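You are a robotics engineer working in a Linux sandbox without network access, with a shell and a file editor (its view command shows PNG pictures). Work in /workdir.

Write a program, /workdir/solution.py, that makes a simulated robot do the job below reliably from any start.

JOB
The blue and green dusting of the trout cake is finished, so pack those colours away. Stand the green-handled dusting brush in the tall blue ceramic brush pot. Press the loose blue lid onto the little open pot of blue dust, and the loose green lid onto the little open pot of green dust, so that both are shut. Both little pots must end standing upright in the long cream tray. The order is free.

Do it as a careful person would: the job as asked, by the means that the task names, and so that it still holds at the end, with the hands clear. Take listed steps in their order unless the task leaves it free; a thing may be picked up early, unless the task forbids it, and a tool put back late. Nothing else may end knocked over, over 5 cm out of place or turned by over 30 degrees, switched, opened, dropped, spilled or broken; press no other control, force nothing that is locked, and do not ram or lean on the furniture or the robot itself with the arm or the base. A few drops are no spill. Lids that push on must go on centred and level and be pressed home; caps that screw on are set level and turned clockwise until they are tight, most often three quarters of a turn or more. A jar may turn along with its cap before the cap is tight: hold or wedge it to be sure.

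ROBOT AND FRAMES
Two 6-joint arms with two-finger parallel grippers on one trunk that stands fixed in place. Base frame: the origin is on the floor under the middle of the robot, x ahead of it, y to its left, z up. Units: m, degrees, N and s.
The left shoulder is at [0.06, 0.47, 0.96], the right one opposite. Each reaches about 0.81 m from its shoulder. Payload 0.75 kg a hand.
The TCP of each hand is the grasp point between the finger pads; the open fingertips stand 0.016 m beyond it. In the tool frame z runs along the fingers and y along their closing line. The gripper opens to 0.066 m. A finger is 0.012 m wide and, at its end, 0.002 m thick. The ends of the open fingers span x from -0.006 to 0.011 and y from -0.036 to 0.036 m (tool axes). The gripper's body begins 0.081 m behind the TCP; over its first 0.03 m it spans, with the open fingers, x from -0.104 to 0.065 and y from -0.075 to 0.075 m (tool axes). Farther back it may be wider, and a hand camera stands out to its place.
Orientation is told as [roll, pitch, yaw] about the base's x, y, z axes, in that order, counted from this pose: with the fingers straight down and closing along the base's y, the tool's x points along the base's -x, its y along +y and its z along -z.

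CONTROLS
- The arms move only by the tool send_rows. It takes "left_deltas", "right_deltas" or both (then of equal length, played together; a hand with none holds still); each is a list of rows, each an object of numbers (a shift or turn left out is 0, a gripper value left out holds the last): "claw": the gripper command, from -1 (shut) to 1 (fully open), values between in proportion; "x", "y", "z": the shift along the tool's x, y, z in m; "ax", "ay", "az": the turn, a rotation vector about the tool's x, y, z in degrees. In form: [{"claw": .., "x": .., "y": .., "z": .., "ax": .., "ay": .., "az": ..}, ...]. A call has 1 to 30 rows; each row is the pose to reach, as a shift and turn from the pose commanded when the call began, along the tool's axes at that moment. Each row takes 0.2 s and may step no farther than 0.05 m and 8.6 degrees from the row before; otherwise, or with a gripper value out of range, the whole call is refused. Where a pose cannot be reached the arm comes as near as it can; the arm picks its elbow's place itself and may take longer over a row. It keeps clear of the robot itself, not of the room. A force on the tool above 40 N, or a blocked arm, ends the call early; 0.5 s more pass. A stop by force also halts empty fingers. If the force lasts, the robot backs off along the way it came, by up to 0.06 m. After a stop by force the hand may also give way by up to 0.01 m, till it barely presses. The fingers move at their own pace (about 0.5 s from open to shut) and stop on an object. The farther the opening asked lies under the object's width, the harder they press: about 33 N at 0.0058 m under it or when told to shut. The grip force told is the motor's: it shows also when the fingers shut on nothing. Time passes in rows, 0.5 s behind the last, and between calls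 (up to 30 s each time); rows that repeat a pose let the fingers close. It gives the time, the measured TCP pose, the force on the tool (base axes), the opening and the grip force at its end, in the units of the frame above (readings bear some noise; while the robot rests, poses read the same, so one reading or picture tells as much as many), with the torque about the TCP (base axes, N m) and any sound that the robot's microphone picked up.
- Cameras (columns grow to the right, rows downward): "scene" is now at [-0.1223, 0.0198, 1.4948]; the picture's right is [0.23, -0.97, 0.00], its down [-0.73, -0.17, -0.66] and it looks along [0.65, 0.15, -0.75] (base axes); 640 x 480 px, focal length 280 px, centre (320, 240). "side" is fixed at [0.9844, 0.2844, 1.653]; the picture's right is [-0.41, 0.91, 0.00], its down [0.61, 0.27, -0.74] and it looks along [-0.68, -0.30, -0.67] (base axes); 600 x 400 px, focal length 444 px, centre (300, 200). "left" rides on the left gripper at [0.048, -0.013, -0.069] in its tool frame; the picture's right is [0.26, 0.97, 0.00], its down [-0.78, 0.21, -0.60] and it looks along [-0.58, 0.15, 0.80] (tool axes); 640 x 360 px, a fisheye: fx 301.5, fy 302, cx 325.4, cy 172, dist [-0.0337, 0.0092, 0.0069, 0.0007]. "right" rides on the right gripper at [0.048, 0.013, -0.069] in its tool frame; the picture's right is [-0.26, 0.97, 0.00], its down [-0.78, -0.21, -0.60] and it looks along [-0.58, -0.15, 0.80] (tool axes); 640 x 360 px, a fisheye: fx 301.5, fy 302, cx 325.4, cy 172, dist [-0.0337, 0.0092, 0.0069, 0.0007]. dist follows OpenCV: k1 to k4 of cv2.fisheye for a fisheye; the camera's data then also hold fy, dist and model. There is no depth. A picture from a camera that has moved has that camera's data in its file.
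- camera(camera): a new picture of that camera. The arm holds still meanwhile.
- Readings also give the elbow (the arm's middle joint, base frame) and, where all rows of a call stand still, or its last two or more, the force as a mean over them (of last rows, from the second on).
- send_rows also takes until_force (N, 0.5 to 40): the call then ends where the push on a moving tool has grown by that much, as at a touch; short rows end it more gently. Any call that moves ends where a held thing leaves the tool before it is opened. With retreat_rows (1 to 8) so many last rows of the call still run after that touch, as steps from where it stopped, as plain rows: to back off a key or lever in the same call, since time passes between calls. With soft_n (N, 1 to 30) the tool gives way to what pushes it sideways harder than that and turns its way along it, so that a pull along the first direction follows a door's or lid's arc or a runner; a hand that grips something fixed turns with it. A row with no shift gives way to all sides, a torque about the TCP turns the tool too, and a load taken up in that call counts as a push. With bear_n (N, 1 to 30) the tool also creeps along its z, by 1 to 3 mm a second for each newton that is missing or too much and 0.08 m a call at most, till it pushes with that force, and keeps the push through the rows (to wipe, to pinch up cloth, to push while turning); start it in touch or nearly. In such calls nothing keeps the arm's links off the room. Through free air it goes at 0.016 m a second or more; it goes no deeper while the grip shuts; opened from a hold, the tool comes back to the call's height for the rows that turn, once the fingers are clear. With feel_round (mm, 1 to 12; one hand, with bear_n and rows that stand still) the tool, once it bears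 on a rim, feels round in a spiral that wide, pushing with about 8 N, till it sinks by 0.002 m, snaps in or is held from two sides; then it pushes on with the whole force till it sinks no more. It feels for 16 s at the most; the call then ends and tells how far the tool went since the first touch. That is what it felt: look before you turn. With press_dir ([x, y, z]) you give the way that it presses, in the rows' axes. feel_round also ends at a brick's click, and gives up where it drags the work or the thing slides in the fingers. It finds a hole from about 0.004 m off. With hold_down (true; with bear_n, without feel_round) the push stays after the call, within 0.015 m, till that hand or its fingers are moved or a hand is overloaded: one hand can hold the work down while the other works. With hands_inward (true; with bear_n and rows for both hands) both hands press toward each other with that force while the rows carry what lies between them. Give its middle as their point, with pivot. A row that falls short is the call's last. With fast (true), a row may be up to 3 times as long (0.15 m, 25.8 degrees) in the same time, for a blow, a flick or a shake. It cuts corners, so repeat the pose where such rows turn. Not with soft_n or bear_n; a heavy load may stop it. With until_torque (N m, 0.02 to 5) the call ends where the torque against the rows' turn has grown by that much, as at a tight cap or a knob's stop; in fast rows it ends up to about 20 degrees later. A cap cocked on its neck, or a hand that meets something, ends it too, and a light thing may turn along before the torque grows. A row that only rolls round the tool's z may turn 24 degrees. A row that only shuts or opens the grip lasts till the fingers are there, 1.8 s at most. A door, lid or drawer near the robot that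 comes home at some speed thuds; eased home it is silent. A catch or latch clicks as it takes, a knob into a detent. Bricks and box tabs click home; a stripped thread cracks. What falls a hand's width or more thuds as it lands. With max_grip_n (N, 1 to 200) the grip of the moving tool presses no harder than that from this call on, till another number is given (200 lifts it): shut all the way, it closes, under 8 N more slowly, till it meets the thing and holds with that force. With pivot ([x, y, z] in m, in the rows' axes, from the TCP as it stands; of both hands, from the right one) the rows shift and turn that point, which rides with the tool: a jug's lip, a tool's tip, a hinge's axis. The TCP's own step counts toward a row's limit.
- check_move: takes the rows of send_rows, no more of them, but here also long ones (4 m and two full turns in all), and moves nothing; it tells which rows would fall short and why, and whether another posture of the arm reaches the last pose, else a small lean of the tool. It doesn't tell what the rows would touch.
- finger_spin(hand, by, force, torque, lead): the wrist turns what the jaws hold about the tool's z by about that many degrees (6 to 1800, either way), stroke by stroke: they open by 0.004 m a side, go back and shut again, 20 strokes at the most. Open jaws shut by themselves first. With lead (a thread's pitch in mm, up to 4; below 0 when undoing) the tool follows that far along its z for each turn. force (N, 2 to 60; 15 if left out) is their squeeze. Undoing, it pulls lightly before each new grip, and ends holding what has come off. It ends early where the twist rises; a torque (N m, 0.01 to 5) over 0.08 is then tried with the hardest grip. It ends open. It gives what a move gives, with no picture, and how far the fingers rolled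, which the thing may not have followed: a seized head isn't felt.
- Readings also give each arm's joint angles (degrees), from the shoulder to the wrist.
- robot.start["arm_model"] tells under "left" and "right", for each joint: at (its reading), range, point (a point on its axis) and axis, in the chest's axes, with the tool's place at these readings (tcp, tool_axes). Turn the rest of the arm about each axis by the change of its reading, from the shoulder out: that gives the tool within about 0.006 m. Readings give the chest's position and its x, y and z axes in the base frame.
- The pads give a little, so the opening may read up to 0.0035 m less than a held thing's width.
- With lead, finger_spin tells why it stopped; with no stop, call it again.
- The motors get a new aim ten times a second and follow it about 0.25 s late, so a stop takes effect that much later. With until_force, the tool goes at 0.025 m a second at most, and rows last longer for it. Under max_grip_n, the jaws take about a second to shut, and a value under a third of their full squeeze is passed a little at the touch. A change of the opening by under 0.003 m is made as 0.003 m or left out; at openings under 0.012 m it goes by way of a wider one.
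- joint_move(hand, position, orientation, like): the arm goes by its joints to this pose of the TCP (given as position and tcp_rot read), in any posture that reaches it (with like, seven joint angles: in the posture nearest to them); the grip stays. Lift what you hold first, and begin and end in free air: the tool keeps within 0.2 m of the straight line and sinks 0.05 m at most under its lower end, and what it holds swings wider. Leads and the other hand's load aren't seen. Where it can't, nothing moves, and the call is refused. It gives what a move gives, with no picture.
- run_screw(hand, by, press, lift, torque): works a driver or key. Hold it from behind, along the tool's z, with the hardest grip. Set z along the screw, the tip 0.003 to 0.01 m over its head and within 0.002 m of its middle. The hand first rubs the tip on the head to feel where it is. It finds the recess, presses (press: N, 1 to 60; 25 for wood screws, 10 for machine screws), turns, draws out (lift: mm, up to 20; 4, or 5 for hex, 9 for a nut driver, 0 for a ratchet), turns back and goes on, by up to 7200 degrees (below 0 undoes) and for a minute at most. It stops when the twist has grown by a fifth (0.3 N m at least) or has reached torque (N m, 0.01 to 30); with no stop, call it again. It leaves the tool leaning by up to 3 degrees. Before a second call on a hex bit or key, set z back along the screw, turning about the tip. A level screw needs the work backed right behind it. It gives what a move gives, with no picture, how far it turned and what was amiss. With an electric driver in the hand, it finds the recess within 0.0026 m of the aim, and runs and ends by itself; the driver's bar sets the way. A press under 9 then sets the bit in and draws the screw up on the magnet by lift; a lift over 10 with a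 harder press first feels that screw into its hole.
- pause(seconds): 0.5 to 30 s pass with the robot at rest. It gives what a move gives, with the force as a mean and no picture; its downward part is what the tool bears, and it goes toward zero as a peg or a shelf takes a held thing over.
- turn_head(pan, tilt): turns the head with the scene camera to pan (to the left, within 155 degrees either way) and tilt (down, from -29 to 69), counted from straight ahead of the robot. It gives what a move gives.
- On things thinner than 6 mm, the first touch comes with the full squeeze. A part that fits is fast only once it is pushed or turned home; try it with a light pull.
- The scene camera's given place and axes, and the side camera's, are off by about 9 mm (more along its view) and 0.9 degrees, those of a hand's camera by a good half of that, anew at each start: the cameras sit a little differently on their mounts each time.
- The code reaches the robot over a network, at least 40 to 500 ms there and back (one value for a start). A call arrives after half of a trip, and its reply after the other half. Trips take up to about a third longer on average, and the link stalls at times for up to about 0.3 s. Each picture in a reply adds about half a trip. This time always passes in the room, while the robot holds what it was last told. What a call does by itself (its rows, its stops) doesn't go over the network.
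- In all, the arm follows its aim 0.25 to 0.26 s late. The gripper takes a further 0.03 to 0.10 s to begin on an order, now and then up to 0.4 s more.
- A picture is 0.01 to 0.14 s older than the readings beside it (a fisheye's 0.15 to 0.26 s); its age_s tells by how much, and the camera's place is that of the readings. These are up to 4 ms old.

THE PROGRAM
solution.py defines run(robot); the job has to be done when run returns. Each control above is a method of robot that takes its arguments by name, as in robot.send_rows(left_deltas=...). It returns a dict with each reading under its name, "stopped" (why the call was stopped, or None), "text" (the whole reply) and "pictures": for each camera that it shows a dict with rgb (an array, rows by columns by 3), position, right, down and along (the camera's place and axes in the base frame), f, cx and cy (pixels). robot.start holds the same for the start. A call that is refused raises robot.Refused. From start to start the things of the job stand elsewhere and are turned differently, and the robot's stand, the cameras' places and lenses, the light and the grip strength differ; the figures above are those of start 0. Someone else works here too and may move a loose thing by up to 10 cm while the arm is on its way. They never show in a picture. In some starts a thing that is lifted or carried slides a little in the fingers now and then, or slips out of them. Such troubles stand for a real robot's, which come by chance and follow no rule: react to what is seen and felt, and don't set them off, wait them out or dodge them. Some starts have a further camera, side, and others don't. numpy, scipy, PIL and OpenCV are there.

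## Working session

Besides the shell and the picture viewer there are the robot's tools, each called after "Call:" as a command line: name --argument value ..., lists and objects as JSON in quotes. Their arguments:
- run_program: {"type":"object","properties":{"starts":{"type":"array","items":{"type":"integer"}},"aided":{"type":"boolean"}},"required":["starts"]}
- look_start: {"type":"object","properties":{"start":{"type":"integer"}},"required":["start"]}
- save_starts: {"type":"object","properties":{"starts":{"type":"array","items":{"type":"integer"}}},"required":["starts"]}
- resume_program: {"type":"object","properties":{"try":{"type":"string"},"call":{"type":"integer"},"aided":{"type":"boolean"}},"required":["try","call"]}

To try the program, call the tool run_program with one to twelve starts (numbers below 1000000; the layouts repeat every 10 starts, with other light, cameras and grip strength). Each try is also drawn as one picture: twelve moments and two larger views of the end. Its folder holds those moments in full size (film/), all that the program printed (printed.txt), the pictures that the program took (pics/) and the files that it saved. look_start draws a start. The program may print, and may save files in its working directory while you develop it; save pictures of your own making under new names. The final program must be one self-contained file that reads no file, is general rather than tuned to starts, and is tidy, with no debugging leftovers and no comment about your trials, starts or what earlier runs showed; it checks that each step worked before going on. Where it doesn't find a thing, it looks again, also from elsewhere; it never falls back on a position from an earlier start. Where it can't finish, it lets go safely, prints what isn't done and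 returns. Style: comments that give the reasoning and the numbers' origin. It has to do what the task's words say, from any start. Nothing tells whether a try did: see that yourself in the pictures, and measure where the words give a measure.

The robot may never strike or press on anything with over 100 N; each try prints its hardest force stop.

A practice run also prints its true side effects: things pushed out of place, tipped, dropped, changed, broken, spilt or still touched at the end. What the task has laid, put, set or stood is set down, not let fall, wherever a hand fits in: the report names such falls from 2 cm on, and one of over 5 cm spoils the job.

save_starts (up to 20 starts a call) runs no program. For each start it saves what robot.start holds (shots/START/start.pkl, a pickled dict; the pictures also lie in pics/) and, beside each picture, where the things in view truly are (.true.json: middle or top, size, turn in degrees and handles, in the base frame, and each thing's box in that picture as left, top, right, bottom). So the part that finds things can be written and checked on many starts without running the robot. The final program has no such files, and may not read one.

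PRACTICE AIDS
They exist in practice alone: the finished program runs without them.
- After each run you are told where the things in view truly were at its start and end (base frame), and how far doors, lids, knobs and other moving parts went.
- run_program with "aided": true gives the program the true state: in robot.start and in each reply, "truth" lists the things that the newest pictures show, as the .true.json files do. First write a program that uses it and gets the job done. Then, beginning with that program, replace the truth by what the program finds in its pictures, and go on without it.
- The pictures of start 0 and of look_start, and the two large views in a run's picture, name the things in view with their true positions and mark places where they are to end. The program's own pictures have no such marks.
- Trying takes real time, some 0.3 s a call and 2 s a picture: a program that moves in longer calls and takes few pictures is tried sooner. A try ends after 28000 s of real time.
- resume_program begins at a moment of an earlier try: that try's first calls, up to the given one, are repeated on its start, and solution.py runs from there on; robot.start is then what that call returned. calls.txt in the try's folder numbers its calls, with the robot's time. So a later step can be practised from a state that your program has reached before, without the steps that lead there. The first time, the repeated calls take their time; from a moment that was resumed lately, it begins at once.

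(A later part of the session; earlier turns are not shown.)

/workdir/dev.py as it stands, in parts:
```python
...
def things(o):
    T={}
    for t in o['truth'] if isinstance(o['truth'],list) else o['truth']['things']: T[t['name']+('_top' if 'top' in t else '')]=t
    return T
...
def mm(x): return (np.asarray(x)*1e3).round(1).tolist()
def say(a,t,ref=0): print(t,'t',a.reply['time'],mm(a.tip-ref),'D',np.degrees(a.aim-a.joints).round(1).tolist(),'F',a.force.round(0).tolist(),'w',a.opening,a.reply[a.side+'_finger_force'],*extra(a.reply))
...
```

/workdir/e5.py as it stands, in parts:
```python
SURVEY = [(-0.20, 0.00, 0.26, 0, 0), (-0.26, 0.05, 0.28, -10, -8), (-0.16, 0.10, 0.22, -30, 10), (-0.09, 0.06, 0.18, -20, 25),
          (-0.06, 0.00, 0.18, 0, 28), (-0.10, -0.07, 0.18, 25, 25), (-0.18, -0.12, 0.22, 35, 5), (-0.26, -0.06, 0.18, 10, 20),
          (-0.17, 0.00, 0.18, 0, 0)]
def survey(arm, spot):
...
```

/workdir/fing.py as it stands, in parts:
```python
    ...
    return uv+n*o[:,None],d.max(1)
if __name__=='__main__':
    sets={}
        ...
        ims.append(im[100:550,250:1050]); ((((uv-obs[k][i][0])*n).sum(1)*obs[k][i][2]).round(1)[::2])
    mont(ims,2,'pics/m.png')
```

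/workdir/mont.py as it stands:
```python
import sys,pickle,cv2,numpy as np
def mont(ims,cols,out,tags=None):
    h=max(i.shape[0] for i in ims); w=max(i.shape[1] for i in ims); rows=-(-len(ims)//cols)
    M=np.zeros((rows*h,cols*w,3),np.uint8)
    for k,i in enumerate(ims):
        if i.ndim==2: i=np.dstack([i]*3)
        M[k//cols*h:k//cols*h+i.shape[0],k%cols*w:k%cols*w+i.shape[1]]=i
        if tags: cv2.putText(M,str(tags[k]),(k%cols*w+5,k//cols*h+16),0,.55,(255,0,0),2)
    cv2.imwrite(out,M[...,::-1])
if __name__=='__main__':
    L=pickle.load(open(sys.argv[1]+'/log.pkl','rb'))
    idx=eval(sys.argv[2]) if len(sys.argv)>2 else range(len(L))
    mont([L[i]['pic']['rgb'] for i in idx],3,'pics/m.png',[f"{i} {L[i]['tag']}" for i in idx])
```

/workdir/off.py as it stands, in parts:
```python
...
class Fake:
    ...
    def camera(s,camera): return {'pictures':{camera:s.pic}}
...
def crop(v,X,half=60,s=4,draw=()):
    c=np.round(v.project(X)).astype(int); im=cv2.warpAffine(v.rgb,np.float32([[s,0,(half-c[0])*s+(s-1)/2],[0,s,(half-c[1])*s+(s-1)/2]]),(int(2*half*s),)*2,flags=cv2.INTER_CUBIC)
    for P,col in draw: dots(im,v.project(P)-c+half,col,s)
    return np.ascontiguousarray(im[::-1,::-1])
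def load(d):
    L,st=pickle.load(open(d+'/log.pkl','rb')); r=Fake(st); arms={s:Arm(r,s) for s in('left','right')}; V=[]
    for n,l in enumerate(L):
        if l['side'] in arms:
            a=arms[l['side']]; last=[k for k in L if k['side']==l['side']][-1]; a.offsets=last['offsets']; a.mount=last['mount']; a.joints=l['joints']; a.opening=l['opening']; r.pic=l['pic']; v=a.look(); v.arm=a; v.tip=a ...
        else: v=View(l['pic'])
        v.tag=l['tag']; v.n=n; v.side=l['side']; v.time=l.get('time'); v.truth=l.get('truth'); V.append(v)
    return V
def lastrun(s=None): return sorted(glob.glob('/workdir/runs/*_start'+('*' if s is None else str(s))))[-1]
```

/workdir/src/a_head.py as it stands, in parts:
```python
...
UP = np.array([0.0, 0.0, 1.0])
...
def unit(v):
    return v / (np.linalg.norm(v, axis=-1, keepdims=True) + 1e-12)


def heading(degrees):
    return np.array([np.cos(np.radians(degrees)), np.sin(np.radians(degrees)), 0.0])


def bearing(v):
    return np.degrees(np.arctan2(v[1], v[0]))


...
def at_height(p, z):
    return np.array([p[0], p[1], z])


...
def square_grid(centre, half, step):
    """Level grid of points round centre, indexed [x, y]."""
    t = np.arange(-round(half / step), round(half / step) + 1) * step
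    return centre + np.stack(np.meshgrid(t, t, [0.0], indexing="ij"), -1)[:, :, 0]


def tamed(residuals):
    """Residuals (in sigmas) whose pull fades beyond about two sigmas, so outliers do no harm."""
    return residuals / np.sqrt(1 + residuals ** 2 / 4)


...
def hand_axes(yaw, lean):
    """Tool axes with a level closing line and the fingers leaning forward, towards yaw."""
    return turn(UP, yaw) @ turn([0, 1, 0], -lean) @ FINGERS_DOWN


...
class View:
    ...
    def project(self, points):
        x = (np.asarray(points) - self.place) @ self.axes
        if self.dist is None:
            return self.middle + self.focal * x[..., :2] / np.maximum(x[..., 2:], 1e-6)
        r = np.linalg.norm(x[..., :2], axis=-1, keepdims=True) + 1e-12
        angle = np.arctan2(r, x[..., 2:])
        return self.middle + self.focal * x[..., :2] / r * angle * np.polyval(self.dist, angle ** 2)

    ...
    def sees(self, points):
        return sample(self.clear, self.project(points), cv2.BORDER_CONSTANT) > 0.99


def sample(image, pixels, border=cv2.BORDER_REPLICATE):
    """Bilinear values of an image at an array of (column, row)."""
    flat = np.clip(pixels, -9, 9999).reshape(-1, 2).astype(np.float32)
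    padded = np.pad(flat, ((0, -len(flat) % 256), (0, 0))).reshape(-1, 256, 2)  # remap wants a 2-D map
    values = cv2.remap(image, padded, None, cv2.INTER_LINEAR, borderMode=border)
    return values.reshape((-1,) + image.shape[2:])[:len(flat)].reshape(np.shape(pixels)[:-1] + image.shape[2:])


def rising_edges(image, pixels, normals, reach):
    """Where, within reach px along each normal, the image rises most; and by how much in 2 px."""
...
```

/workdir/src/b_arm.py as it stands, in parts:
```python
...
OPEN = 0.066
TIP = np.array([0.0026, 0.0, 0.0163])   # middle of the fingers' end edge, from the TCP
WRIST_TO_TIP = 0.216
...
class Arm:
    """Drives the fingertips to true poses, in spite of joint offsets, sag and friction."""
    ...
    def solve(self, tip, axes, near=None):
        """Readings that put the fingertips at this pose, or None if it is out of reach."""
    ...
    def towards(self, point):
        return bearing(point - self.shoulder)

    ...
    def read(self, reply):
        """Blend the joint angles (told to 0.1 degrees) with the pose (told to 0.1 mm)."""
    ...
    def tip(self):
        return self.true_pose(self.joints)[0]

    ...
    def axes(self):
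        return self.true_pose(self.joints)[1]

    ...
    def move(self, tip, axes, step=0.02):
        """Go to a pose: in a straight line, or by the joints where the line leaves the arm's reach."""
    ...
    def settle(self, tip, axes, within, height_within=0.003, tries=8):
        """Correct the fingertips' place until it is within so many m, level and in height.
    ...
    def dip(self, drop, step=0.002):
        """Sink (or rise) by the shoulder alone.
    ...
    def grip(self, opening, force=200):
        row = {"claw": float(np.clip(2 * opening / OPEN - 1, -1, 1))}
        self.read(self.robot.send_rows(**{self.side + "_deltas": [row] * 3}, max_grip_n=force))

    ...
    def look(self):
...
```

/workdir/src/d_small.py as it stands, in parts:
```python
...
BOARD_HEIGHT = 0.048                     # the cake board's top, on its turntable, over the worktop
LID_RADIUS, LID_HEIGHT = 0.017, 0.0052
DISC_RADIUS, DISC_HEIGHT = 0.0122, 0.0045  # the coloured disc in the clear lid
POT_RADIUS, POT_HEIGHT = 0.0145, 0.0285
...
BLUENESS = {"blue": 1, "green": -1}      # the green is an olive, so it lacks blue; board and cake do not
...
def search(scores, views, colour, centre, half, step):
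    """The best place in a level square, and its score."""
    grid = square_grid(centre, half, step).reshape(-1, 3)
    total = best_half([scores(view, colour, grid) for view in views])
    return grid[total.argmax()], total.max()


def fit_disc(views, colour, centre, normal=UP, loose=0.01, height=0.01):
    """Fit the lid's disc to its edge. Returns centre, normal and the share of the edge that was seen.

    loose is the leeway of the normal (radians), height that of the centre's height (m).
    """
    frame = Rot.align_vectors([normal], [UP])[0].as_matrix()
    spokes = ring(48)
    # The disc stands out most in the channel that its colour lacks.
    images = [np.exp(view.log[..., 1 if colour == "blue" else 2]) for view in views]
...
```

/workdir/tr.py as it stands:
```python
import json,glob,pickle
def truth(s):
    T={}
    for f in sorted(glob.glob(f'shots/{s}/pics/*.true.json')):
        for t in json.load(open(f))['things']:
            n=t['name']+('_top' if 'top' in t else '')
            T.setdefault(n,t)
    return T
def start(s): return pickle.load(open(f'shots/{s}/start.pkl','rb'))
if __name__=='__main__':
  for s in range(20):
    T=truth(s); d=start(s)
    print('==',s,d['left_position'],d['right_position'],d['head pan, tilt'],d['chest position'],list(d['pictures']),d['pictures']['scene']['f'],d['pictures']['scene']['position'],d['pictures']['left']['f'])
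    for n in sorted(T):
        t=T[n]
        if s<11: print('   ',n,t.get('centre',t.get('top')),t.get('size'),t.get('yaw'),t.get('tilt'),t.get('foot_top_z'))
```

Call:
run_program --starts '[0,2,13]' --aided true

```text
start 0: the program ran to its end; ended at 64 s after 57 calls; force stops 0; side effects: none; picture: runs/008_start0/film.png
truly, at the start (base frame, m): dusting brush middle [0.377, 0.164, 0.906], turned 2.0 degrees; brush pot middle [0.38, 0.027, 0.952], turned 89.0 degrees; blue dust pot middle [0.619, 0.192, 0.962], turned 56.0 degrees; pot tray top [0.512, 0.162, 0.902], turned -84.0 degrees; green dust pot middle [0.582, 0.278, 0.962], turned 30.0 degrees; pink dust pot middle [0.401, -0.248, 0.914], turned 109.0 degrees; green pot lid middle [0.531, 0.311, 0.95], turned 89.0 degrees; pot tray middle [0.512, 0.162, 0.906], turned -84.0 degrees; work sheet middle [0.481, -0.224, 0.9], its own corners [[0.638, -0.415, 0.9], [0.614, -0.015, 0.9], [0.324, -0.033, 0.899], [0.348, -0.432, 0.9]], 100% lying open; trout cake middle [0.618, 0.427, 0.987], turned 114.0 degrees; wooden turntable middle [0.583, 0.45, 0.926], turned to -0.0 degrees (shut 0.0, open 360.0); mixing dish middle [0.536, -0.209, 0.907], turned 89.0 degrees; blue pot lid middle [0.641, 0.24, 0.95], turned 89.0 degrees; cake board middle [0.63, 0.429, 0.941], turned 114.0 degrees
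truly, at the end (base frame, m): dusting brush middle [0.377, 0.164, 0.906], turned 2.0 degrees; brush pot middle [0.38, 0.027, 0.952], turned 89.0 degrees; blue dust pot middle [0.619, 0.192, 0.962], turned 56.0 degrees; pot tray top [0.512, 0.162, 0.902], turned -84.0 degrees; green dust pot middle [0.582, 0.278, 0.962], turned 30.0 degrees; green pot lid middle [0.531, 0.311, 0.95], turned 89.0 degrees; blue pot lid middle [0.641, 0.24, 0.95], turned 89.0 degrees; cake board middle [0.63, 0.429, 0.941], turned 114.0 degrees; pot tray middle [0.512, 0.162, 0.906], turned -84.0 degrees; trout cake middle [0.618, 0.427, 0.987], turned 114.0 degrees; wooden turntable middle [0.583, 0.45, 0.926], turned to -0.0 degrees (shut 0.0, open 360.0); pink dust pot middle [0.401, -0.248, 0.914], turned 109.0 degrees; flat brush middle [0.463, -0.074, 0.903], turned -85.0 degrees; work sheet middle [0.481, -0.224, 0.9], its own corners [[0.638, -0.415, 0.9], [0.614, -0.015, 0.9], [0.324, -0.033, 0.899], [0.348, -0.432, 0.9]], 100% lying open; mixing dish middle [0.536, -0.209, 0.907], turned 89.0 degrees; pink pot lid middle [0.447, -0.123, 0.902], turned 89.0 degrees
truly, parts that move: wooden turntable turns from 0 (shut) to 360 (open) degrees: -0 at the start, -0 to -0 on the way, -0 at the end
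top 0.8987703724810836 off [ 0.   -0.31  0.26  5.65 -0.69  2.06] mount [-1.18  0.12 -9.42 -0.12  0.   -0.6 ]
blue pot lid [634.5, 215.0, 949.8] 0.83116895 [0.641, 0.24, 0.95]
blue dust pot [609.5, 169.0, 946.8] 0.79889596 [0.619, 0.192, 0.962]
green pot lid [526.5, 291.0, 949.8] 0.91028345 [0.531, 0.311, 0.95]
green dust pot [573.5, 256.0, 946.8] 0.77330685 [0.582, 0.278, 0.962]

start 2: the program ran to its end; ended at 64 s after 57 calls; force stops 0; side effects: none; picture: runs/008_start2/film.png
truly, at the start (base frame, m): dusting brush middle [0.323, -0.557, 0.907], turned -2.0 degrees; brush pot middle [0.316, -0.694, 0.953], turned 85.0 degrees; blue dust pot middle [0.566, -0.547, 0.962], turned 52.0 degrees; pot tray top [0.549, -0.624, 0.903], turned 110.0 degrees; green dust pot middle [0.536, -0.458, 0.962], turned 26.0 degrees; teal pot lid middle [0.392, 0.378, 0.928], turned 85.0 degrees; teal dust pot middle [0.392, 0.378, 0.914], turned 85.0 degrees; white pot lid middle [0.386, 0.299, 0.928], turned 85.0 degrees; white dust pot middle [0.386, 0.299, 0.914], turned 85.0 degrees; green pot lid middle [0.488, -0.422, 0.951], turned 85.0 degrees; trout cake middle [0.582, -0.312, 0.988], turned 110.0 degrees; yellow pot lid middle [0.379, 0.219, 0.928], turned 85.0 degrees; yellow dust pot middle [0.379, 0.219, 0.914], turned 85.0 degrees; ramekin middle [0.578, 0.444, 0.923], turned 85.0 degrees; wooden turntable middle [0.549, -0.286, 0.927], turned to -0.0 degrees (shut 0.0, open 360.0); cake board middle [0.594, -0.311, 0.942], turned 110.0 degrees
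truly, at the end (base frame, m): dusting brush middle [0.323, -0.557, 0.907], turned -2.0 degrees; brush pot middle [0.316, -0.694, 0.953], turned 85.0 degrees; blue dust pot middle [0.566, -0.547, 0.962], turned 52.0 degrees; pot tray top [0.549, -0.624, 0.903], turned 110.0 degrees; green dust pot middle [0.536, -0.458, 0.962], turned 26.0 degrees; green pot lid middle [0.488, -0.422, 0.951], turned 85.0 degrees; blue pot lid middle [0.591, -0.501, 0.951], turned 85.0 degrees; cake board middle [0.594, -0.311, 0.942], turned 110.0 degrees; trout cake middle [0.582, -0.312, 0.988], turned 110.0 degrees; wooden turntable middle [0.549, -0.286, 0.927], turned to -0.0 degrees (shut 0.0, open 360.0); pot tray middle [0.549, -0.624, 0.907], turned 110.0 degrees; teal pot lid middle [0.392, 0.378, 0.928], turned 85.0 degrees; teal dust pot middle [0.392, 0.378, 0.914], turned 85.0 degrees; white pot lid middle [0.386, 0.299, 0.928], turned 85.0 degrees; white dust pot middle [0.386, 0.299, 0.914], turned 85.0 degrees; yellow pot lid middle [0.379, 0.219, 0.928], turned 85.0 degrees
truly, parts that move: wooden turntable turns from 0 (shut) to 360 (open) degrees: -0 at the start, -0 to -0 on the way, -0 at the end
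top 0.8986623135747012 off [ 0.   -0.11  0.33  0.64 -0.18 -3.18] mount [  1.49  -0.76 -12.67   0.8    0.25  -0.13]
blue pot lid [591.0, -498.5, 949.7] 0.8535118 None
blue dust pot [560.0, -547.5, 946.7] 0.804557 [0.566, -0.547, 0.962]
green pot lid [487.0, -420.5, 949.7] 0.59325343 [0.488, -0.422, 0.951]
green dust pot [533.0, -457.5, 946.7] 0.623226 [0.536, -0.458, 0.962]

start 13: the program ran to its end; ended at 82 s after 57 calls; force stops 0; side effects: none; picture: runs/008_start13/film.png
truly, at the start (base frame, m): dusting brush middle [0.391, 0.134, 0.904], turned 2.0 degrees; brush pot middle [0.392, -0.004, 0.95], turned 89.0 degrees; blue dust pot middle [0.633, 0.158, 0.959], turned 56.0 degrees; pot tray top [0.563, 0.104, 0.9], turned -74.0 degrees; green dust pot middle [0.597, 0.245, 0.959], turned 30.0 degrees; pink dust pot middle [0.41, -0.279, 0.912], turned 109.0 degrees; green pot lid middle [0.547, 0.278, 0.948], turned 89.0 degrees; work sheet middle [0.49, -0.256, 0.897], its own corners [[0.644, -0.449, 0.898], [0.625, -0.049, 0.898], [0.336, -0.063, 0.897], [0.355, -0.462, 0.897]], 100% lying open; pot tray middle [0.563, 0.104, 0.904], turned -74.0 degrees; mixing dish middle [0.545, -0.242, 0.905], turned 89.0 degrees; blue pot lid middle [0.655, 0.206, 0.948], turned 89.0 degrees; pink pot lid middle [0.457, -0.155, 0.9], turned 89.0 degrees; trout cake middle [0.635, 0.393, 0.985], turned 114.0 degrees
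truly, at the end (base frame, m): dusting brush middle [0.391, 0.134, 0.904], turned 2.0 degrees; brush pot middle [0.392, -0.004, 0.95], turned 89.0 degrees; blue dust pot middle [0.633, 0.158, 0.959], turned 56.0 degrees; pot tray top [0.563, 0.104, 0.9], turned -74.0 degrees; green dust pot middle [0.597, 0.245, 0.959], turned 30.0 degrees; green pot lid middle [0.547, 0.278, 0.948], turned 89.0 degrees; blue pot lid middle [0.655, 0.206, 0.948], turned 89.0 degrees; cake board middle [0.647, 0.395, 0.939], turned 114.0 degrees; trout cake middle [0.635, 0.393, 0.985], turned 114.0 degrees; pot tray middle [0.563, 0.104, 0.904], turned -74.0 degrees; wooden turntable middle [0.6, 0.417, 0.924], turned to -0.0 degrees (shut 0.0, open 360.0); pink dust pot middle [0.41, -0.279, 0.912], turned 109.0 degrees; work sheet middle [0.49, -0.256, 0.897], its own corners [[0.644, -0.449, 0.898], [0.625, -0.049, 0.898], [0.336, -0.063, 0.897], [0.355, -0.462, 0.897]], 100% lying open; flat brush middle [0.474, -0.105, 0.901], turned -85.0 degrees; mixing dish middle [0.545, -0.242, 0.905], turned 89.0 degrees; pink pot lid middle [0.457, -0.155, 0.9], turned 89.0 degrees
truly, parts that move: wooden turntable turns from 0 (shut) to 360 (open) degrees: -0 at the start, -0 to -0 on the way, -0 at the end
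top 0.8957623976633209 off [ 0.    0.17 -0.07 -2.56 -0.81 -0.02] mount [-2.64  2.33  5.07  0.72  0.34  0.14]
blue pot lid [661.0, 217.5, 946.8] 0.84277 [0.655, 0.206, 0.948]
blue dust pot [639.0, 168.5, 943.8] 0.72200185 [0.633, 0.158, 0.959]
green pot lid [551.0, 287.5, 946.8] 0.8306615 [0.547, 0.278, 0.948]
green dust pot [600.0, 255.5, 943.8] 0.758633 [0.597, 0.245, 0.959]
```

```bash
cd /workdir && cat > t1.py <<'E'
from off import *
V=load(lastrun(0))
mont([v.rgb[::-1,::-1] for v in V[2:11]],3,'pics/m.png',[f'{v.n} {v.tag}' for v in V[2:11]])
ims=[];tags=[]
for s in (0,2,13):
    V=load(lastrun(s)); txt=open(lastrun(s)+'/printed.txt').read().split('\n')
    for l in txt:
        if ' pot' in l:
            n=l[:l.index(' [')]; p=np.array(eval(l[l.index('['):l.index(']')+1]))/1e3
            for v in [v for v in V if v.tag==n][1:3]:
                ims.append(crop(v,p+UP*(.012 if 'dust' in n else 0),60,2)); tags.append(f'{s} {v.n}')
mont(ims,8,'pics/m0.png',tags)
E
python3 t1.py
```

```text
(no output)
```

View /workdir/pics/m.png

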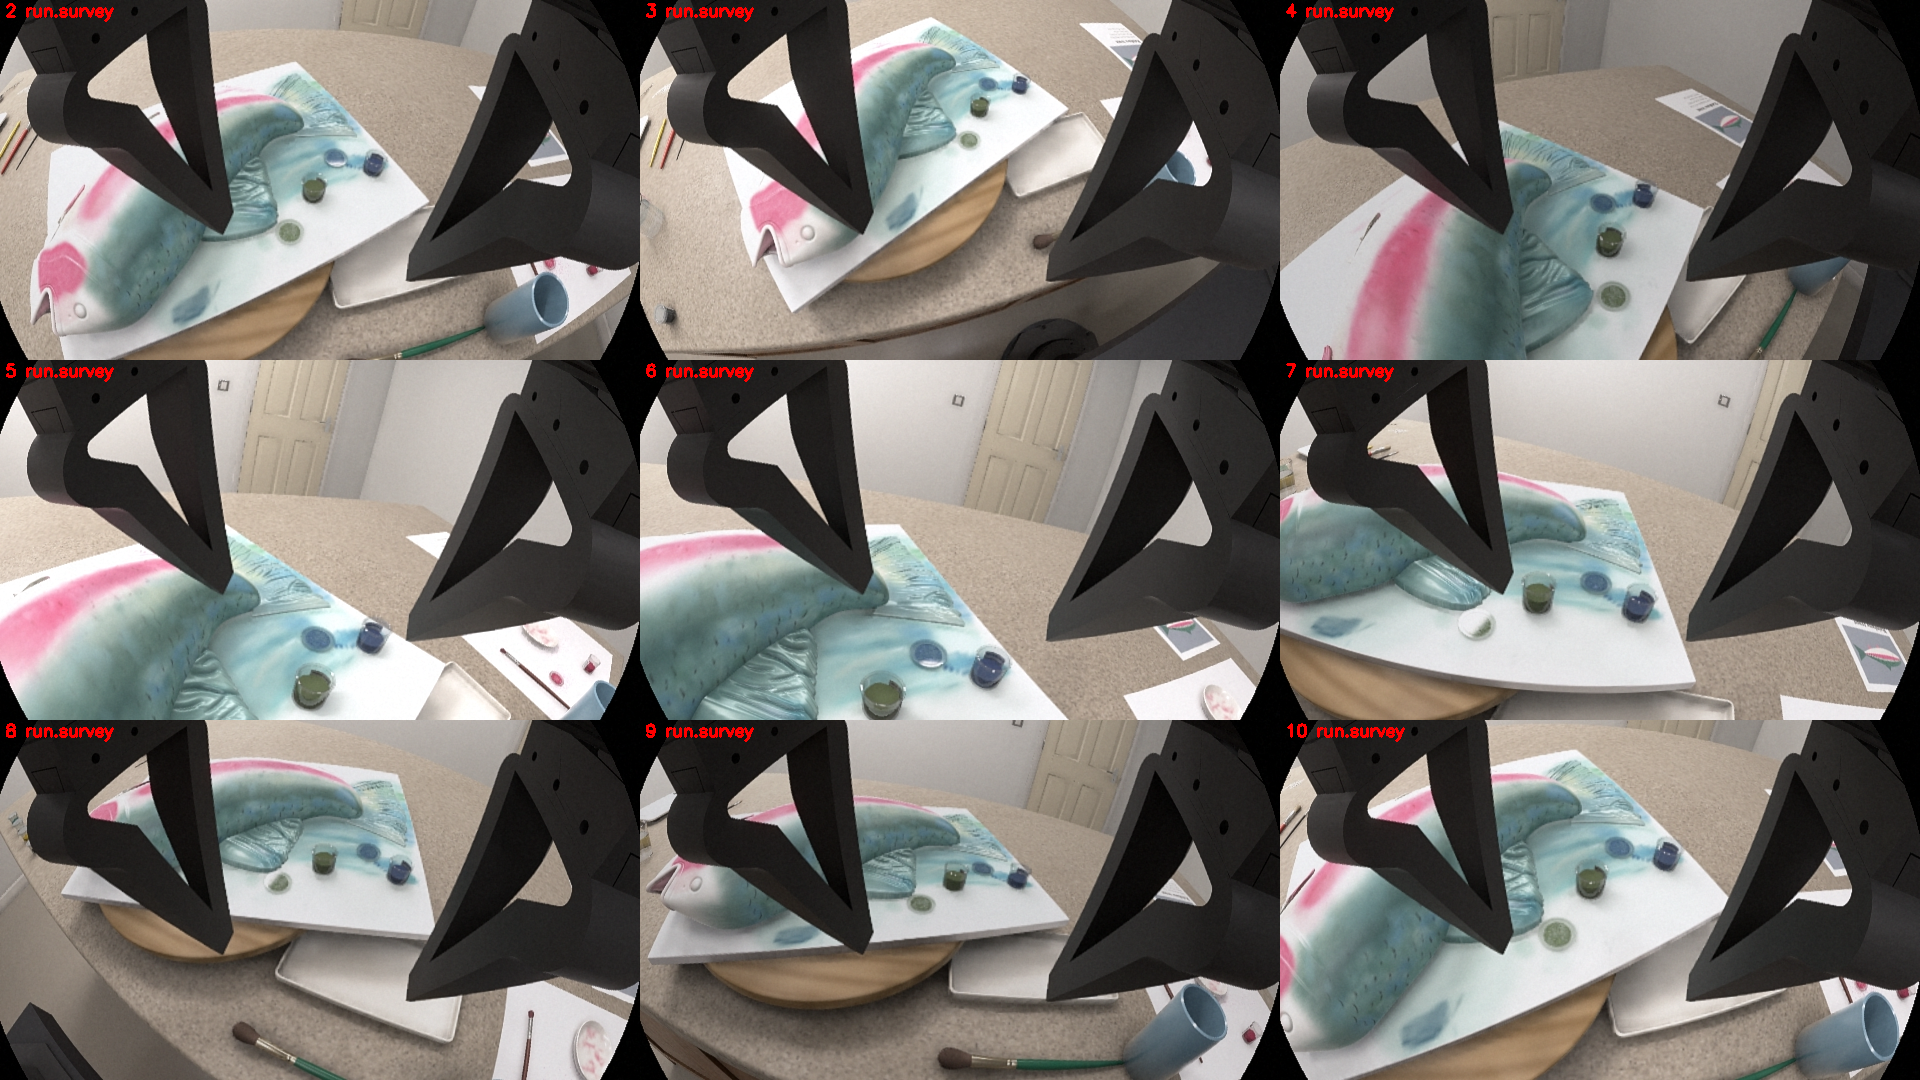

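View /workdir/pics/m0.png

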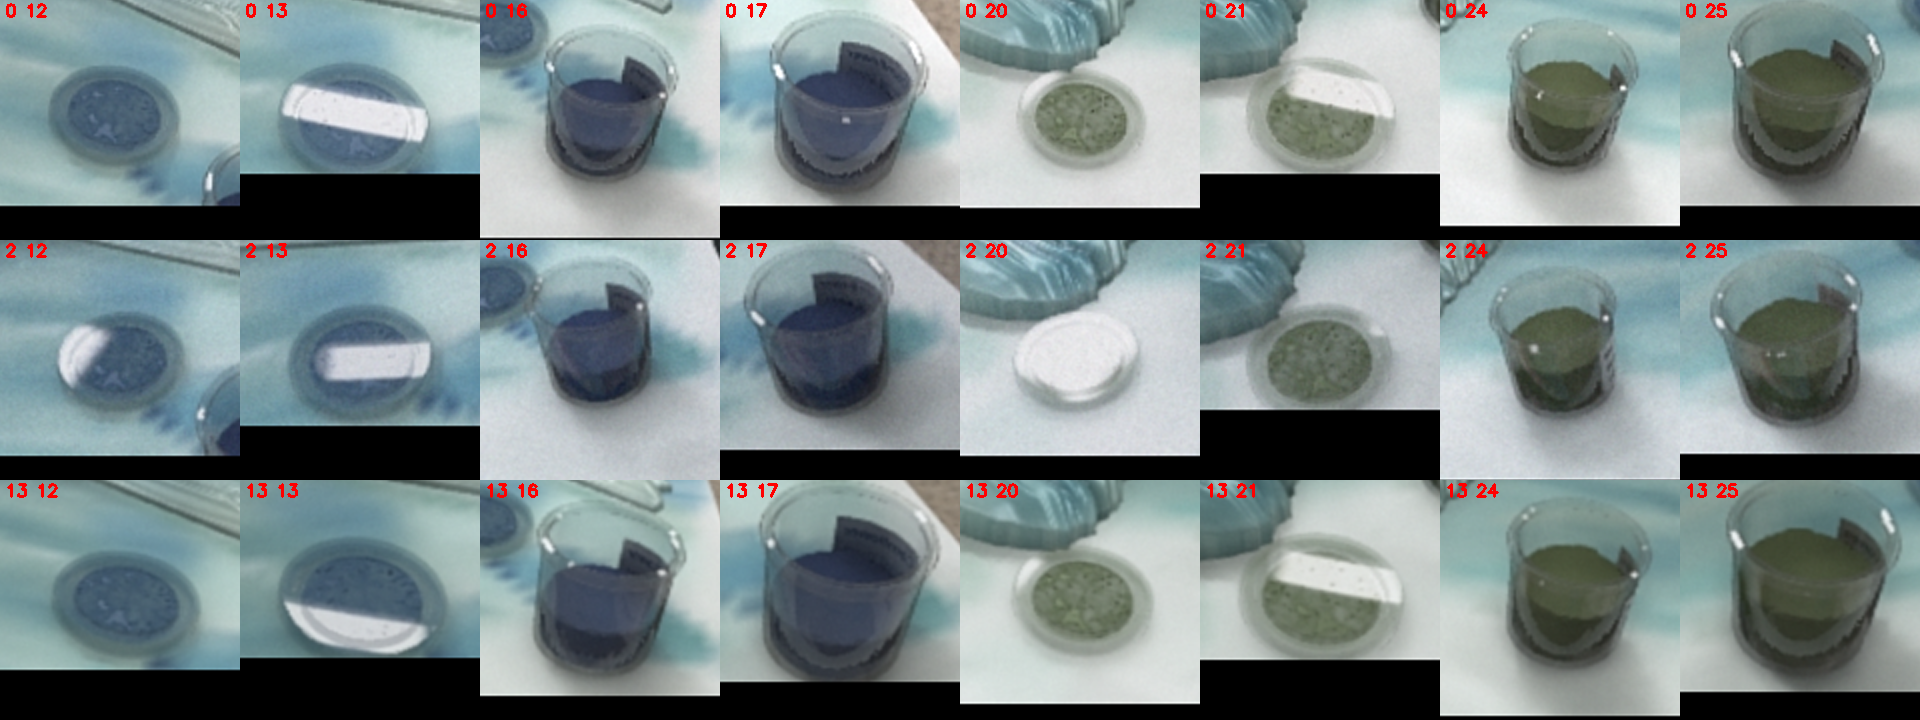

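```bash
cd /workdir && cat > t2.py <<'E'
from off import *
D={}
for s in (0,2,13):
    d=f'runs/008_start{s}'; V=load(d); txt=open(d+'/printed.txt').read().split('\n'); top=float(txt[0].split()[1])
    for l in txt:
        if ' pot' in l:
            n=l[:l.index(' [')]; p=np.array(eval(l[l.index('['):l.index(']')+1]))/1e3; p[2]=top+.048
            D[s,n]=(p,[v for v in V[2:] if v.sees(p) and np.linalg.norm(v.place-p)<.22])
def pts(v,c,tab,dr=0):
    a=np.radians(bearing(v.place-c)+tab[:,2]); return c+np.c_[(tab[:,0]+dr)*np.cos(a),(tab[:,0]+dr)*np.sin(a),tab[:,1]]/1e3
def fit(V,c,tabf,th0,reaches=(5,3,2,2,2),zs=1e-3,free=None):
    x=np.r_[0,0,0,th0]
    for reach in reaches:
        F=[]
        for v in V:
            P=pts(v,c+x[:3]/1e3,tabf(x[3:])); u=v.project(P); n=unit(v.project(pts(v,c+x[:3]/1e3,tabf(x[3:]),.5))-u)
            e,r=rising_edges(v.log.mean(2),u,n,reach); F.append((e,n,(r>.05)&v.sees(P)))
        def res(x): return np.concatenate([((v.project(pts(v,c+x[:3]/1e3,tabf(x[3:])))-e)*n).sum(1)[g] for v,(e,n,g) in zip(V,F)])
        x=least_squares(lambda x:np.r_[tamed(res(x)/(reach/4)),x[2]/zs,(x[3:]-th0)/3],x).x
    return x,(abs(res(x))<.7).mean()
def arc(r,z,a,b,n): return np.c_[np.full(n,r),np.full(n,z),np.linspace(a,b,n)]
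def sides(r,z0,z1,n): return np.array([(r,z,a) for z in np.linspace(z0,z1,n) for a in(-84,84)])
if __name__=='__main__':
  ims=[]
  for (s,n),(p,V) in D.items():
    if 'dust' in n:
        x,q=fit(V,p,lambda t:sides(t[0],5,13,8),[14.]); print(s,n,len(V),x,q)
        c=p+x[:3]/1e3
        x,q=fit(V,c,lambda t:np.r_[sides(t[0],5,13,8),arc(13.5,t[1],-60,60,14),arc(12.5,t[2],130,230,12),arc(14.5,t[3],100,260,20)],[x[3],1,14,28]); print('      ',x,q)
        for v in [v for v in V if v.tag==n][1:3]:
            t=x[3:]; ims.append(crop(v,c+UP*.014,55,2.8,[(pts(v,c+x[:3]/1e3,np.r_[sides(t[0],5,13,8),arc(13.5,t[1],-60,60,14),arc(12.5,t[2],130,230,12),arc(14.5,t[3],100,260,20)]),(255,0,0))]))
    else:
        f=lambda t:np.r_[arc(t[0],t[1],0,350,36),arc(t[2],t[3],-85,85,16),arc(t[2],t[4],95,265,16)]
        x,q=fit(V,p,f,[12.2,4,17,0,5],(3,3,2,2,2)); print(s,n,len(V),x,q)
        for v in [v for v in V if v.tag==n][1:3]: ims.append(crop(v,p,55,2.8,[(pts(v,p+x[:3]/1e3,f(x[3:])),(255,0,0))]))
  mont(ims,6,'pics/m0.png')
E
python3 t2.py
```

```text
0 blue pot lid 9 [-0.1237  0.9366  0.     12.3132  3.4759 16.7608  1.8675  4.7577] 0.6567164179104478
0 blue dust pot 6 [ 1.5113 -0.3598  0.     13.8922] 0.7684210526315789
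       [ 0.7601 -0.5423 -0.     13.85    2.7781 13.4562 28.642 ] 0.49221183800623053
0 green pot lid 6 [ 0.9195 -0.3266  0.     12.3236  3.0089 16.6053  2.085   4.158 ] 0.6322188449848024
0 green dust pot 9 [ 3.433   0.1664 -0.     13.5079] 0.6470588235294118
       [ 0.0621  0.094   0.     13.53    4.5288 17.4014 30.3016] 0.525
2 blue pot lid 10 [-0.2115 -0.5339  0.     12.2647  3.3478 16.4025  1.1358  5.0142] 0.71334431630972
2 blue dust pot 7 [ 5.5324  2.103   0.     13.7046] 0.625
       [ 0.6356 -0.2722  0.     13.6589  3.0853 13.6909 28.4314] 0.5524296675191815
2 green pot lid 5 [-0.4028 -0.0233 -0.     12.3667  3.1502 16.5902  1.878   3.9494] 0.6284584980237155
2 green dust pot 7 [ 1.7164  0.6402 -0.     13.3579] 0.7407407407407407
       [ 0.7772  0.3298  0.     13.5335  3.6957 16.5841 29.9158] 0.6297376093294461
13 blue pot lid 10 [ 0.9018 -1.064  -0.     12.3692  2.0348 16.2834 -0.5069  3.7558] 0.6837881219903692
13 blue dust pot 6 [ 1.0097 -0.2475  0.     13.8674] 0.8229166666666666
       [ 0.0815 -0.0122  0.     13.879   2.2889 13.7541 27.0103] 0.6024844720496895
13 green pot lid 4 [ 1.1889 -0.6224 -0.     12.2487  2.5714 16.8071  2.0352  3.0915] 0.7397260273972602
13 green dust pot 10 [ 2.4973 -1.3428 -0.     13.2247] 0.6620689655172414
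       [ 0.4382  0.1466  0.     13.4413  2.7848 16.1221 29.1264] 0.565677966101695
```

View /workdir/pics/m0.png

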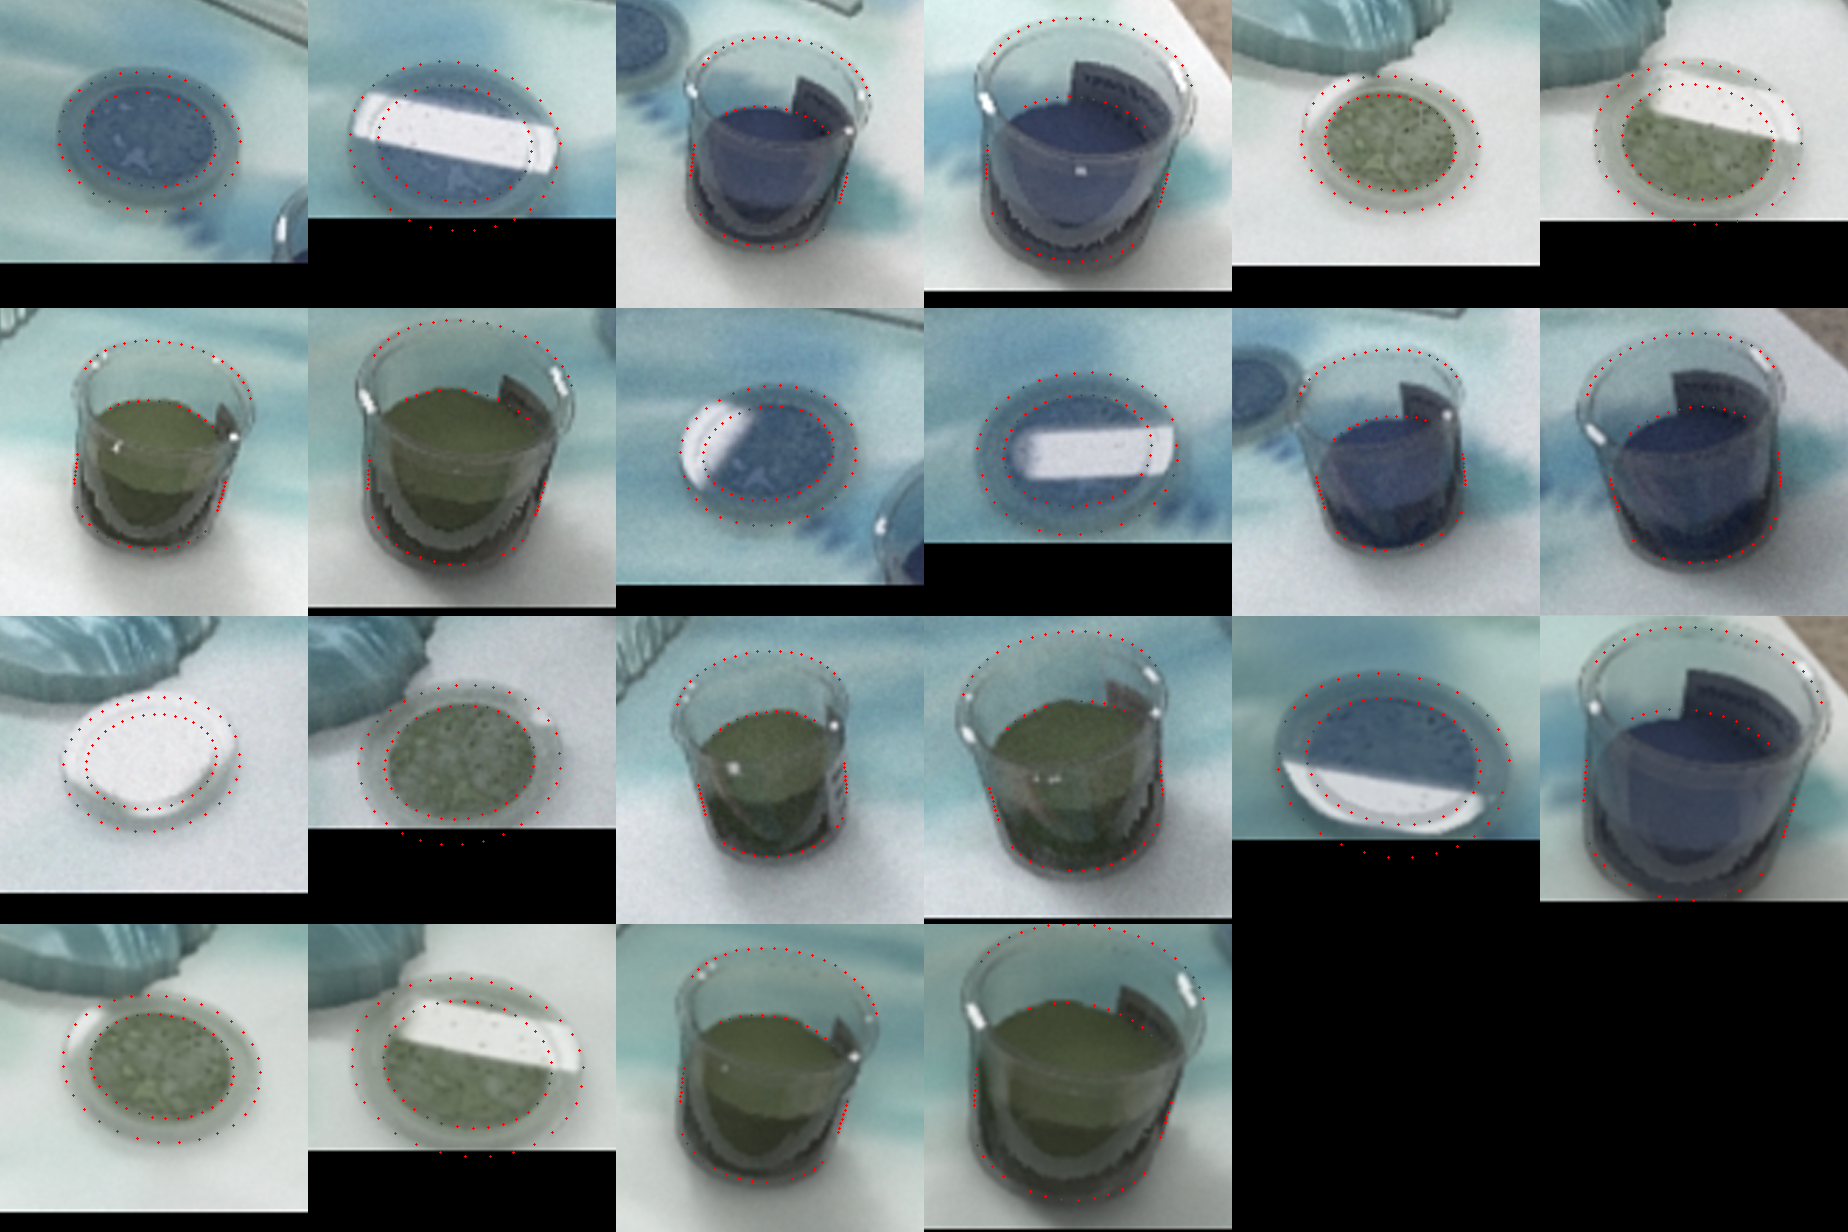

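```bash
cd /workdir && python3 - <<'E'
s=open('src/d_small.py').read()
s=s[:s.index('def fit_disc')]
s=s.replace("DISC_RADIUS, DISC_HEIGHT = 0.0122, 0.0045","DISC_RADIUS, DISC_HEIGHT = 0.0123, 0.0033")
s+='''def arc(radius, height, first, last, count):
    return np.c_[np.full(count, radius), np.full(count, height), np.linspace(first, last, count)]


def flanks(radius, low, high, count):
    return np.array([(radius, z, angle) for z in np.linspace(low, high, count) for angle in (-84, 84)])


# Edges where a round thing is darker than what lies outside it, measured in close-ups:
# rows of radius, height over its foot, and degrees round from the side that faces the camera.
LID_OUTLINE = np.r_[arc(DISC_RADIUS, DISC_HEIGHT, 0, 350, 36), arc(0.0166, 0.0016, -85, 85, 16),
                    arc(0.0166, 0.0045, 95, 265, 16)]
POT_FOOT = np.r_[flanks(0.0138, 0.005, 0.013, 8), arc(0.0135, 0.0025, -60, 60, 14)]
POT_OUTLINE = np.r_[POT_FOOT, arc(POT_RADIUS, 0.0282, 90, 270, 24)]


def outline_points(view, outline, foot, axes=np.eye(3), wider=0.0):
    angle = np.radians(bearing((view.place - foot) @ axes) + outline[:, 2])
    radius = outline[:, 0] + wider
    return foot + np.c_[radius * np.cos(angle), radius * np.sin(angle), outline[:, 1]] @ axes.T


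def outline_pixels(view, outline, foot, axes=np.eye(3)):
    pixels = view.project(outline_points(view, outline, foot, axes))
    return pixels, unit(view.project(outline_points(view, outline, foot, axes, 0.0005)) - pixels)


def fit_outline(views, outline, foot, leeway=0.005, height=0.0007, tilt=0.001):
    """Fit a round thing near foot to its edges. Returns foot, axis and the share of edges that agree.

    leeway is how far to search sideways; height (m) and tilt (radians) are the sigmas of those.
    """
    greys = [view.log.mean(2) for view in views]
    shifts = square_grid(np.zeros(3), leeway, 0.0007).reshape(-1, 1, 3)
    contrast = 0
    for view, grey in zip(views, greys):
        _, normals = outline_pixels(view, outline, foot)
        pixels = view.project(outline_points(view, outline, foot) + shifts)
        rise = sample(grey, pixels + 1.5 * normals) - sample(grey, pixels - 1.5 * normals)
        contrast += (np.arcsinh(rise / 0.05) * sample(view.clear, pixels, cv2.BORDER_CONSTANT)).sum(1)

    def pose(x):
        return foot + x[:3] / 1000, Rot.from_rotvec([x[3], x[4], 0]).as_matrix()

    def off_edge(x, found):
        return np.concatenate([((view.project(outline_points(view, outline, *pose(x))) - edges) * normals).sum(1)[good]
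                               for view, (edges, normals, good) in zip(views, found)])

    def misses(x, found, sigma):
        # Neighbouring points share their errors, so each counts for a third.
        return np.r_[tamed(off_edge(x, found) / sigma) / 3, x / [20, 20, height * 1000, tilt, tilt]]

    x = np.r_[shifts[contrast.argmax(), 0] * 1000, 0, 0]
    for reach in (3, 2, 2):
        found, in_sight = [], 0
        for view, grey in zip(views, greys):
            pixels, normals = outline_pixels(view, outline, *pose(x))
            edges, rise = rising_edges(grey, pixels, normals, reach)
            seen = view.sees(outline_points(view, outline, *pose(x)))
            found.append((edges, normals, seen & (rise > 0.04)))
            in_sight += seen.sum()
        x = least_squares(misses, x, args=(found, reach / 3), x_scale=[1, 1, 1, 0.05, 0.05], max_nfev=15).x
    return pose(x)[0], pose(x)[1][:, 2], (abs(off_edge(x, found)) < 1).sum() / max(in_sight, 30)


'''
open('src/d_small.py','w').write(s)
s=open('src/b_arm.py').read()
s=s.replace("TIP = np.array([0.0026, 0.0, 0.0163])   # middle of the fingers' end edge, from the TCP","TIP = np.array([0.0065, 0.0, 0.0163])   # from the TCP to the fingers' corner that is lowest when they lean")
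open('src/b_arm.py','w').write(s)
s=open('e5.py').read()
s=s[:s.index('def run')]
s=s.replace("(-0.09, 0.06, 0.18, -20, 25)","(-0.13, 0.06, 0.17, -20, 22)").replace("(-0.06, 0.00, 0.18, 0, 28), (-0.10, -0.07, 0.18, 25, 25)","(-0.16, 0.00, 0.17, 0, 30), (-0.13, -0.07, 0.17, 25, 22)")
s+='''
def leaning(a,t,y,lean):
    while a.solve(t,hand_axes(y,lean)) is None and lean<60: lean+=2
    return hand_axes(y,lean)
def go(a,t,y,lean,step=.02): a.move(t,leaning(a,t,y,lean),step)
def closeups(a,p,yaws=(-15,15,45)):
    V=[]
    for yaw in yaws:
        y=a.towards(p)+yaw; go(a,p-heading(y)*.045+UP*.07,y,15); V.append(a.look())
    return V
def tsay(a,t,c,ref=0):
    T=things(a.reply); l=T.get(c+' pot lid',{}); p=T.get(c+' dust pot',{})
    say(a,t,ref); print('     lid',l.get('centre'),l.get('tilt'),'pot',p.get('centre'),p.get('tilt'),'board',T.get('cake board',{}).get('tilt'),T.get('wooden turntable',{}).get('now'))
def begin(robot):
    T=things(robot.start)
    g=np.array(T['green dust pot']['centre']); b=np.array(T['blue dust pot']['centre'])
    a=Arm(robot,'left' if g[1]>0.03 else 'right')
    V,top=survey(a,(g+b)/2); z=top+BOARD_HEIGHT
    P={}
    for c in BLUENESS:
        P[c,'lid']=search(lid_scores,V,c,at_height((g+b)/2,z+.003),.15,.002)[0]-UP*.003
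        P[c,'pot']=search(pot_scores,V,c,at_height((g+b)/2,z),.15,.003)[0]
    return a,V,top,P
'''
open('ex.py','w').write(s)
E
cat > e6.py <<'E'
def run(robot):
  a,V,top,P=begin(robot)
  for c in ('green','blue'):
    a.grip(OPEN)
    TAG[0]=c+' pot'; pot,_,q=fit_outline(closeups(a,P[c,'pot']),POT_OUTLINE,P[c,'pot'],.007); print(c,'pot',mm(pot),q)
    TAG[0]=c+' lid'; lid,_,q=fit_outline(closeups(a,P[c,'lid'],(45,25)),LID_OUTLINE,P[c,'lid']); print(c,'lid',mm(lid),q)
    y=30 if c=='green' else 10; yp=a.towards(pot)+10
    lean=10
    while any(a.solve(t,hand_axes(yy,lean)) is None for t,yy in((lid+UP*.03,y),(pot+UP*.05,yp))): lean+=2
    lean+=2; R=hand_axes(y,lean); print('lean',lean)
    a.grip(.044)
    a.move(lid+UP*.03,R); a.settle(lid+UP*.014,R,.0008); tsay(a,'hover',c,lid); TAG[0]='hover'; a.look()
    a.dip(a.tip[2]-lid[2]+.004); tsay(a,'down',c,lid)
    a.dip(.003); tsay(a,'down2',c,lid); TAG[0]='down'; a.look()
    a.grip(0); tsay(a,'grip',c,lid); TAG[0]='grip'; a.look()
    h=(lid-a.tip)@a.axes; h[1]=0; print('held',mm(h))
    a.dip(-.02); tsay(a,'lift',c,lid); go(a,lid+UP*.06,y,lean)
    R=hand_axes(yp,lean); go(a,pot+UP*.06-heading(yp)*.02,yp,lean); tsay(a,'near',c,pot); TAG[0]='held'; v=a.look()
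    f,n,q=fit_outline([v],LID_OUTLINE,a.tip+a.axes@h,.004,.0007,.1); h=(f-a.tip)@a.axes; print('held seen',mm(h),n,q)
    t=pot-R@h
    a.settle(t+UP*.04,R,.0005); tsay(a,'over',c,t); TAG[0]='over'; a.look()
    a.dip(a.tip[2]-t[2]-.027); tsay(a,'on',c,t); TAG[0]='on'; a.look()
    for d in (.004,.008,.015,.025,.04):
        a.dip(d); tsay(a,f'press {d}',c,t)
    TAG[0]='pressed'; a.look()
    a.dip(-.02); tsay(a,'pull',c,t); TAG[0]='pulled'; a.look()
    a.dip(a.tip[2]-t[2]-.022); tsay(a,'back',c,t); a.grip(.046); a.dip(-.03); tsay(a,'free',c,t); go(a,pot+UP*.09-heading(yp)*.04,yp,20); TAG[0]='after'; a.look()
E
./mk "ex.py e6.py"
```

```text
724 solution.py
```

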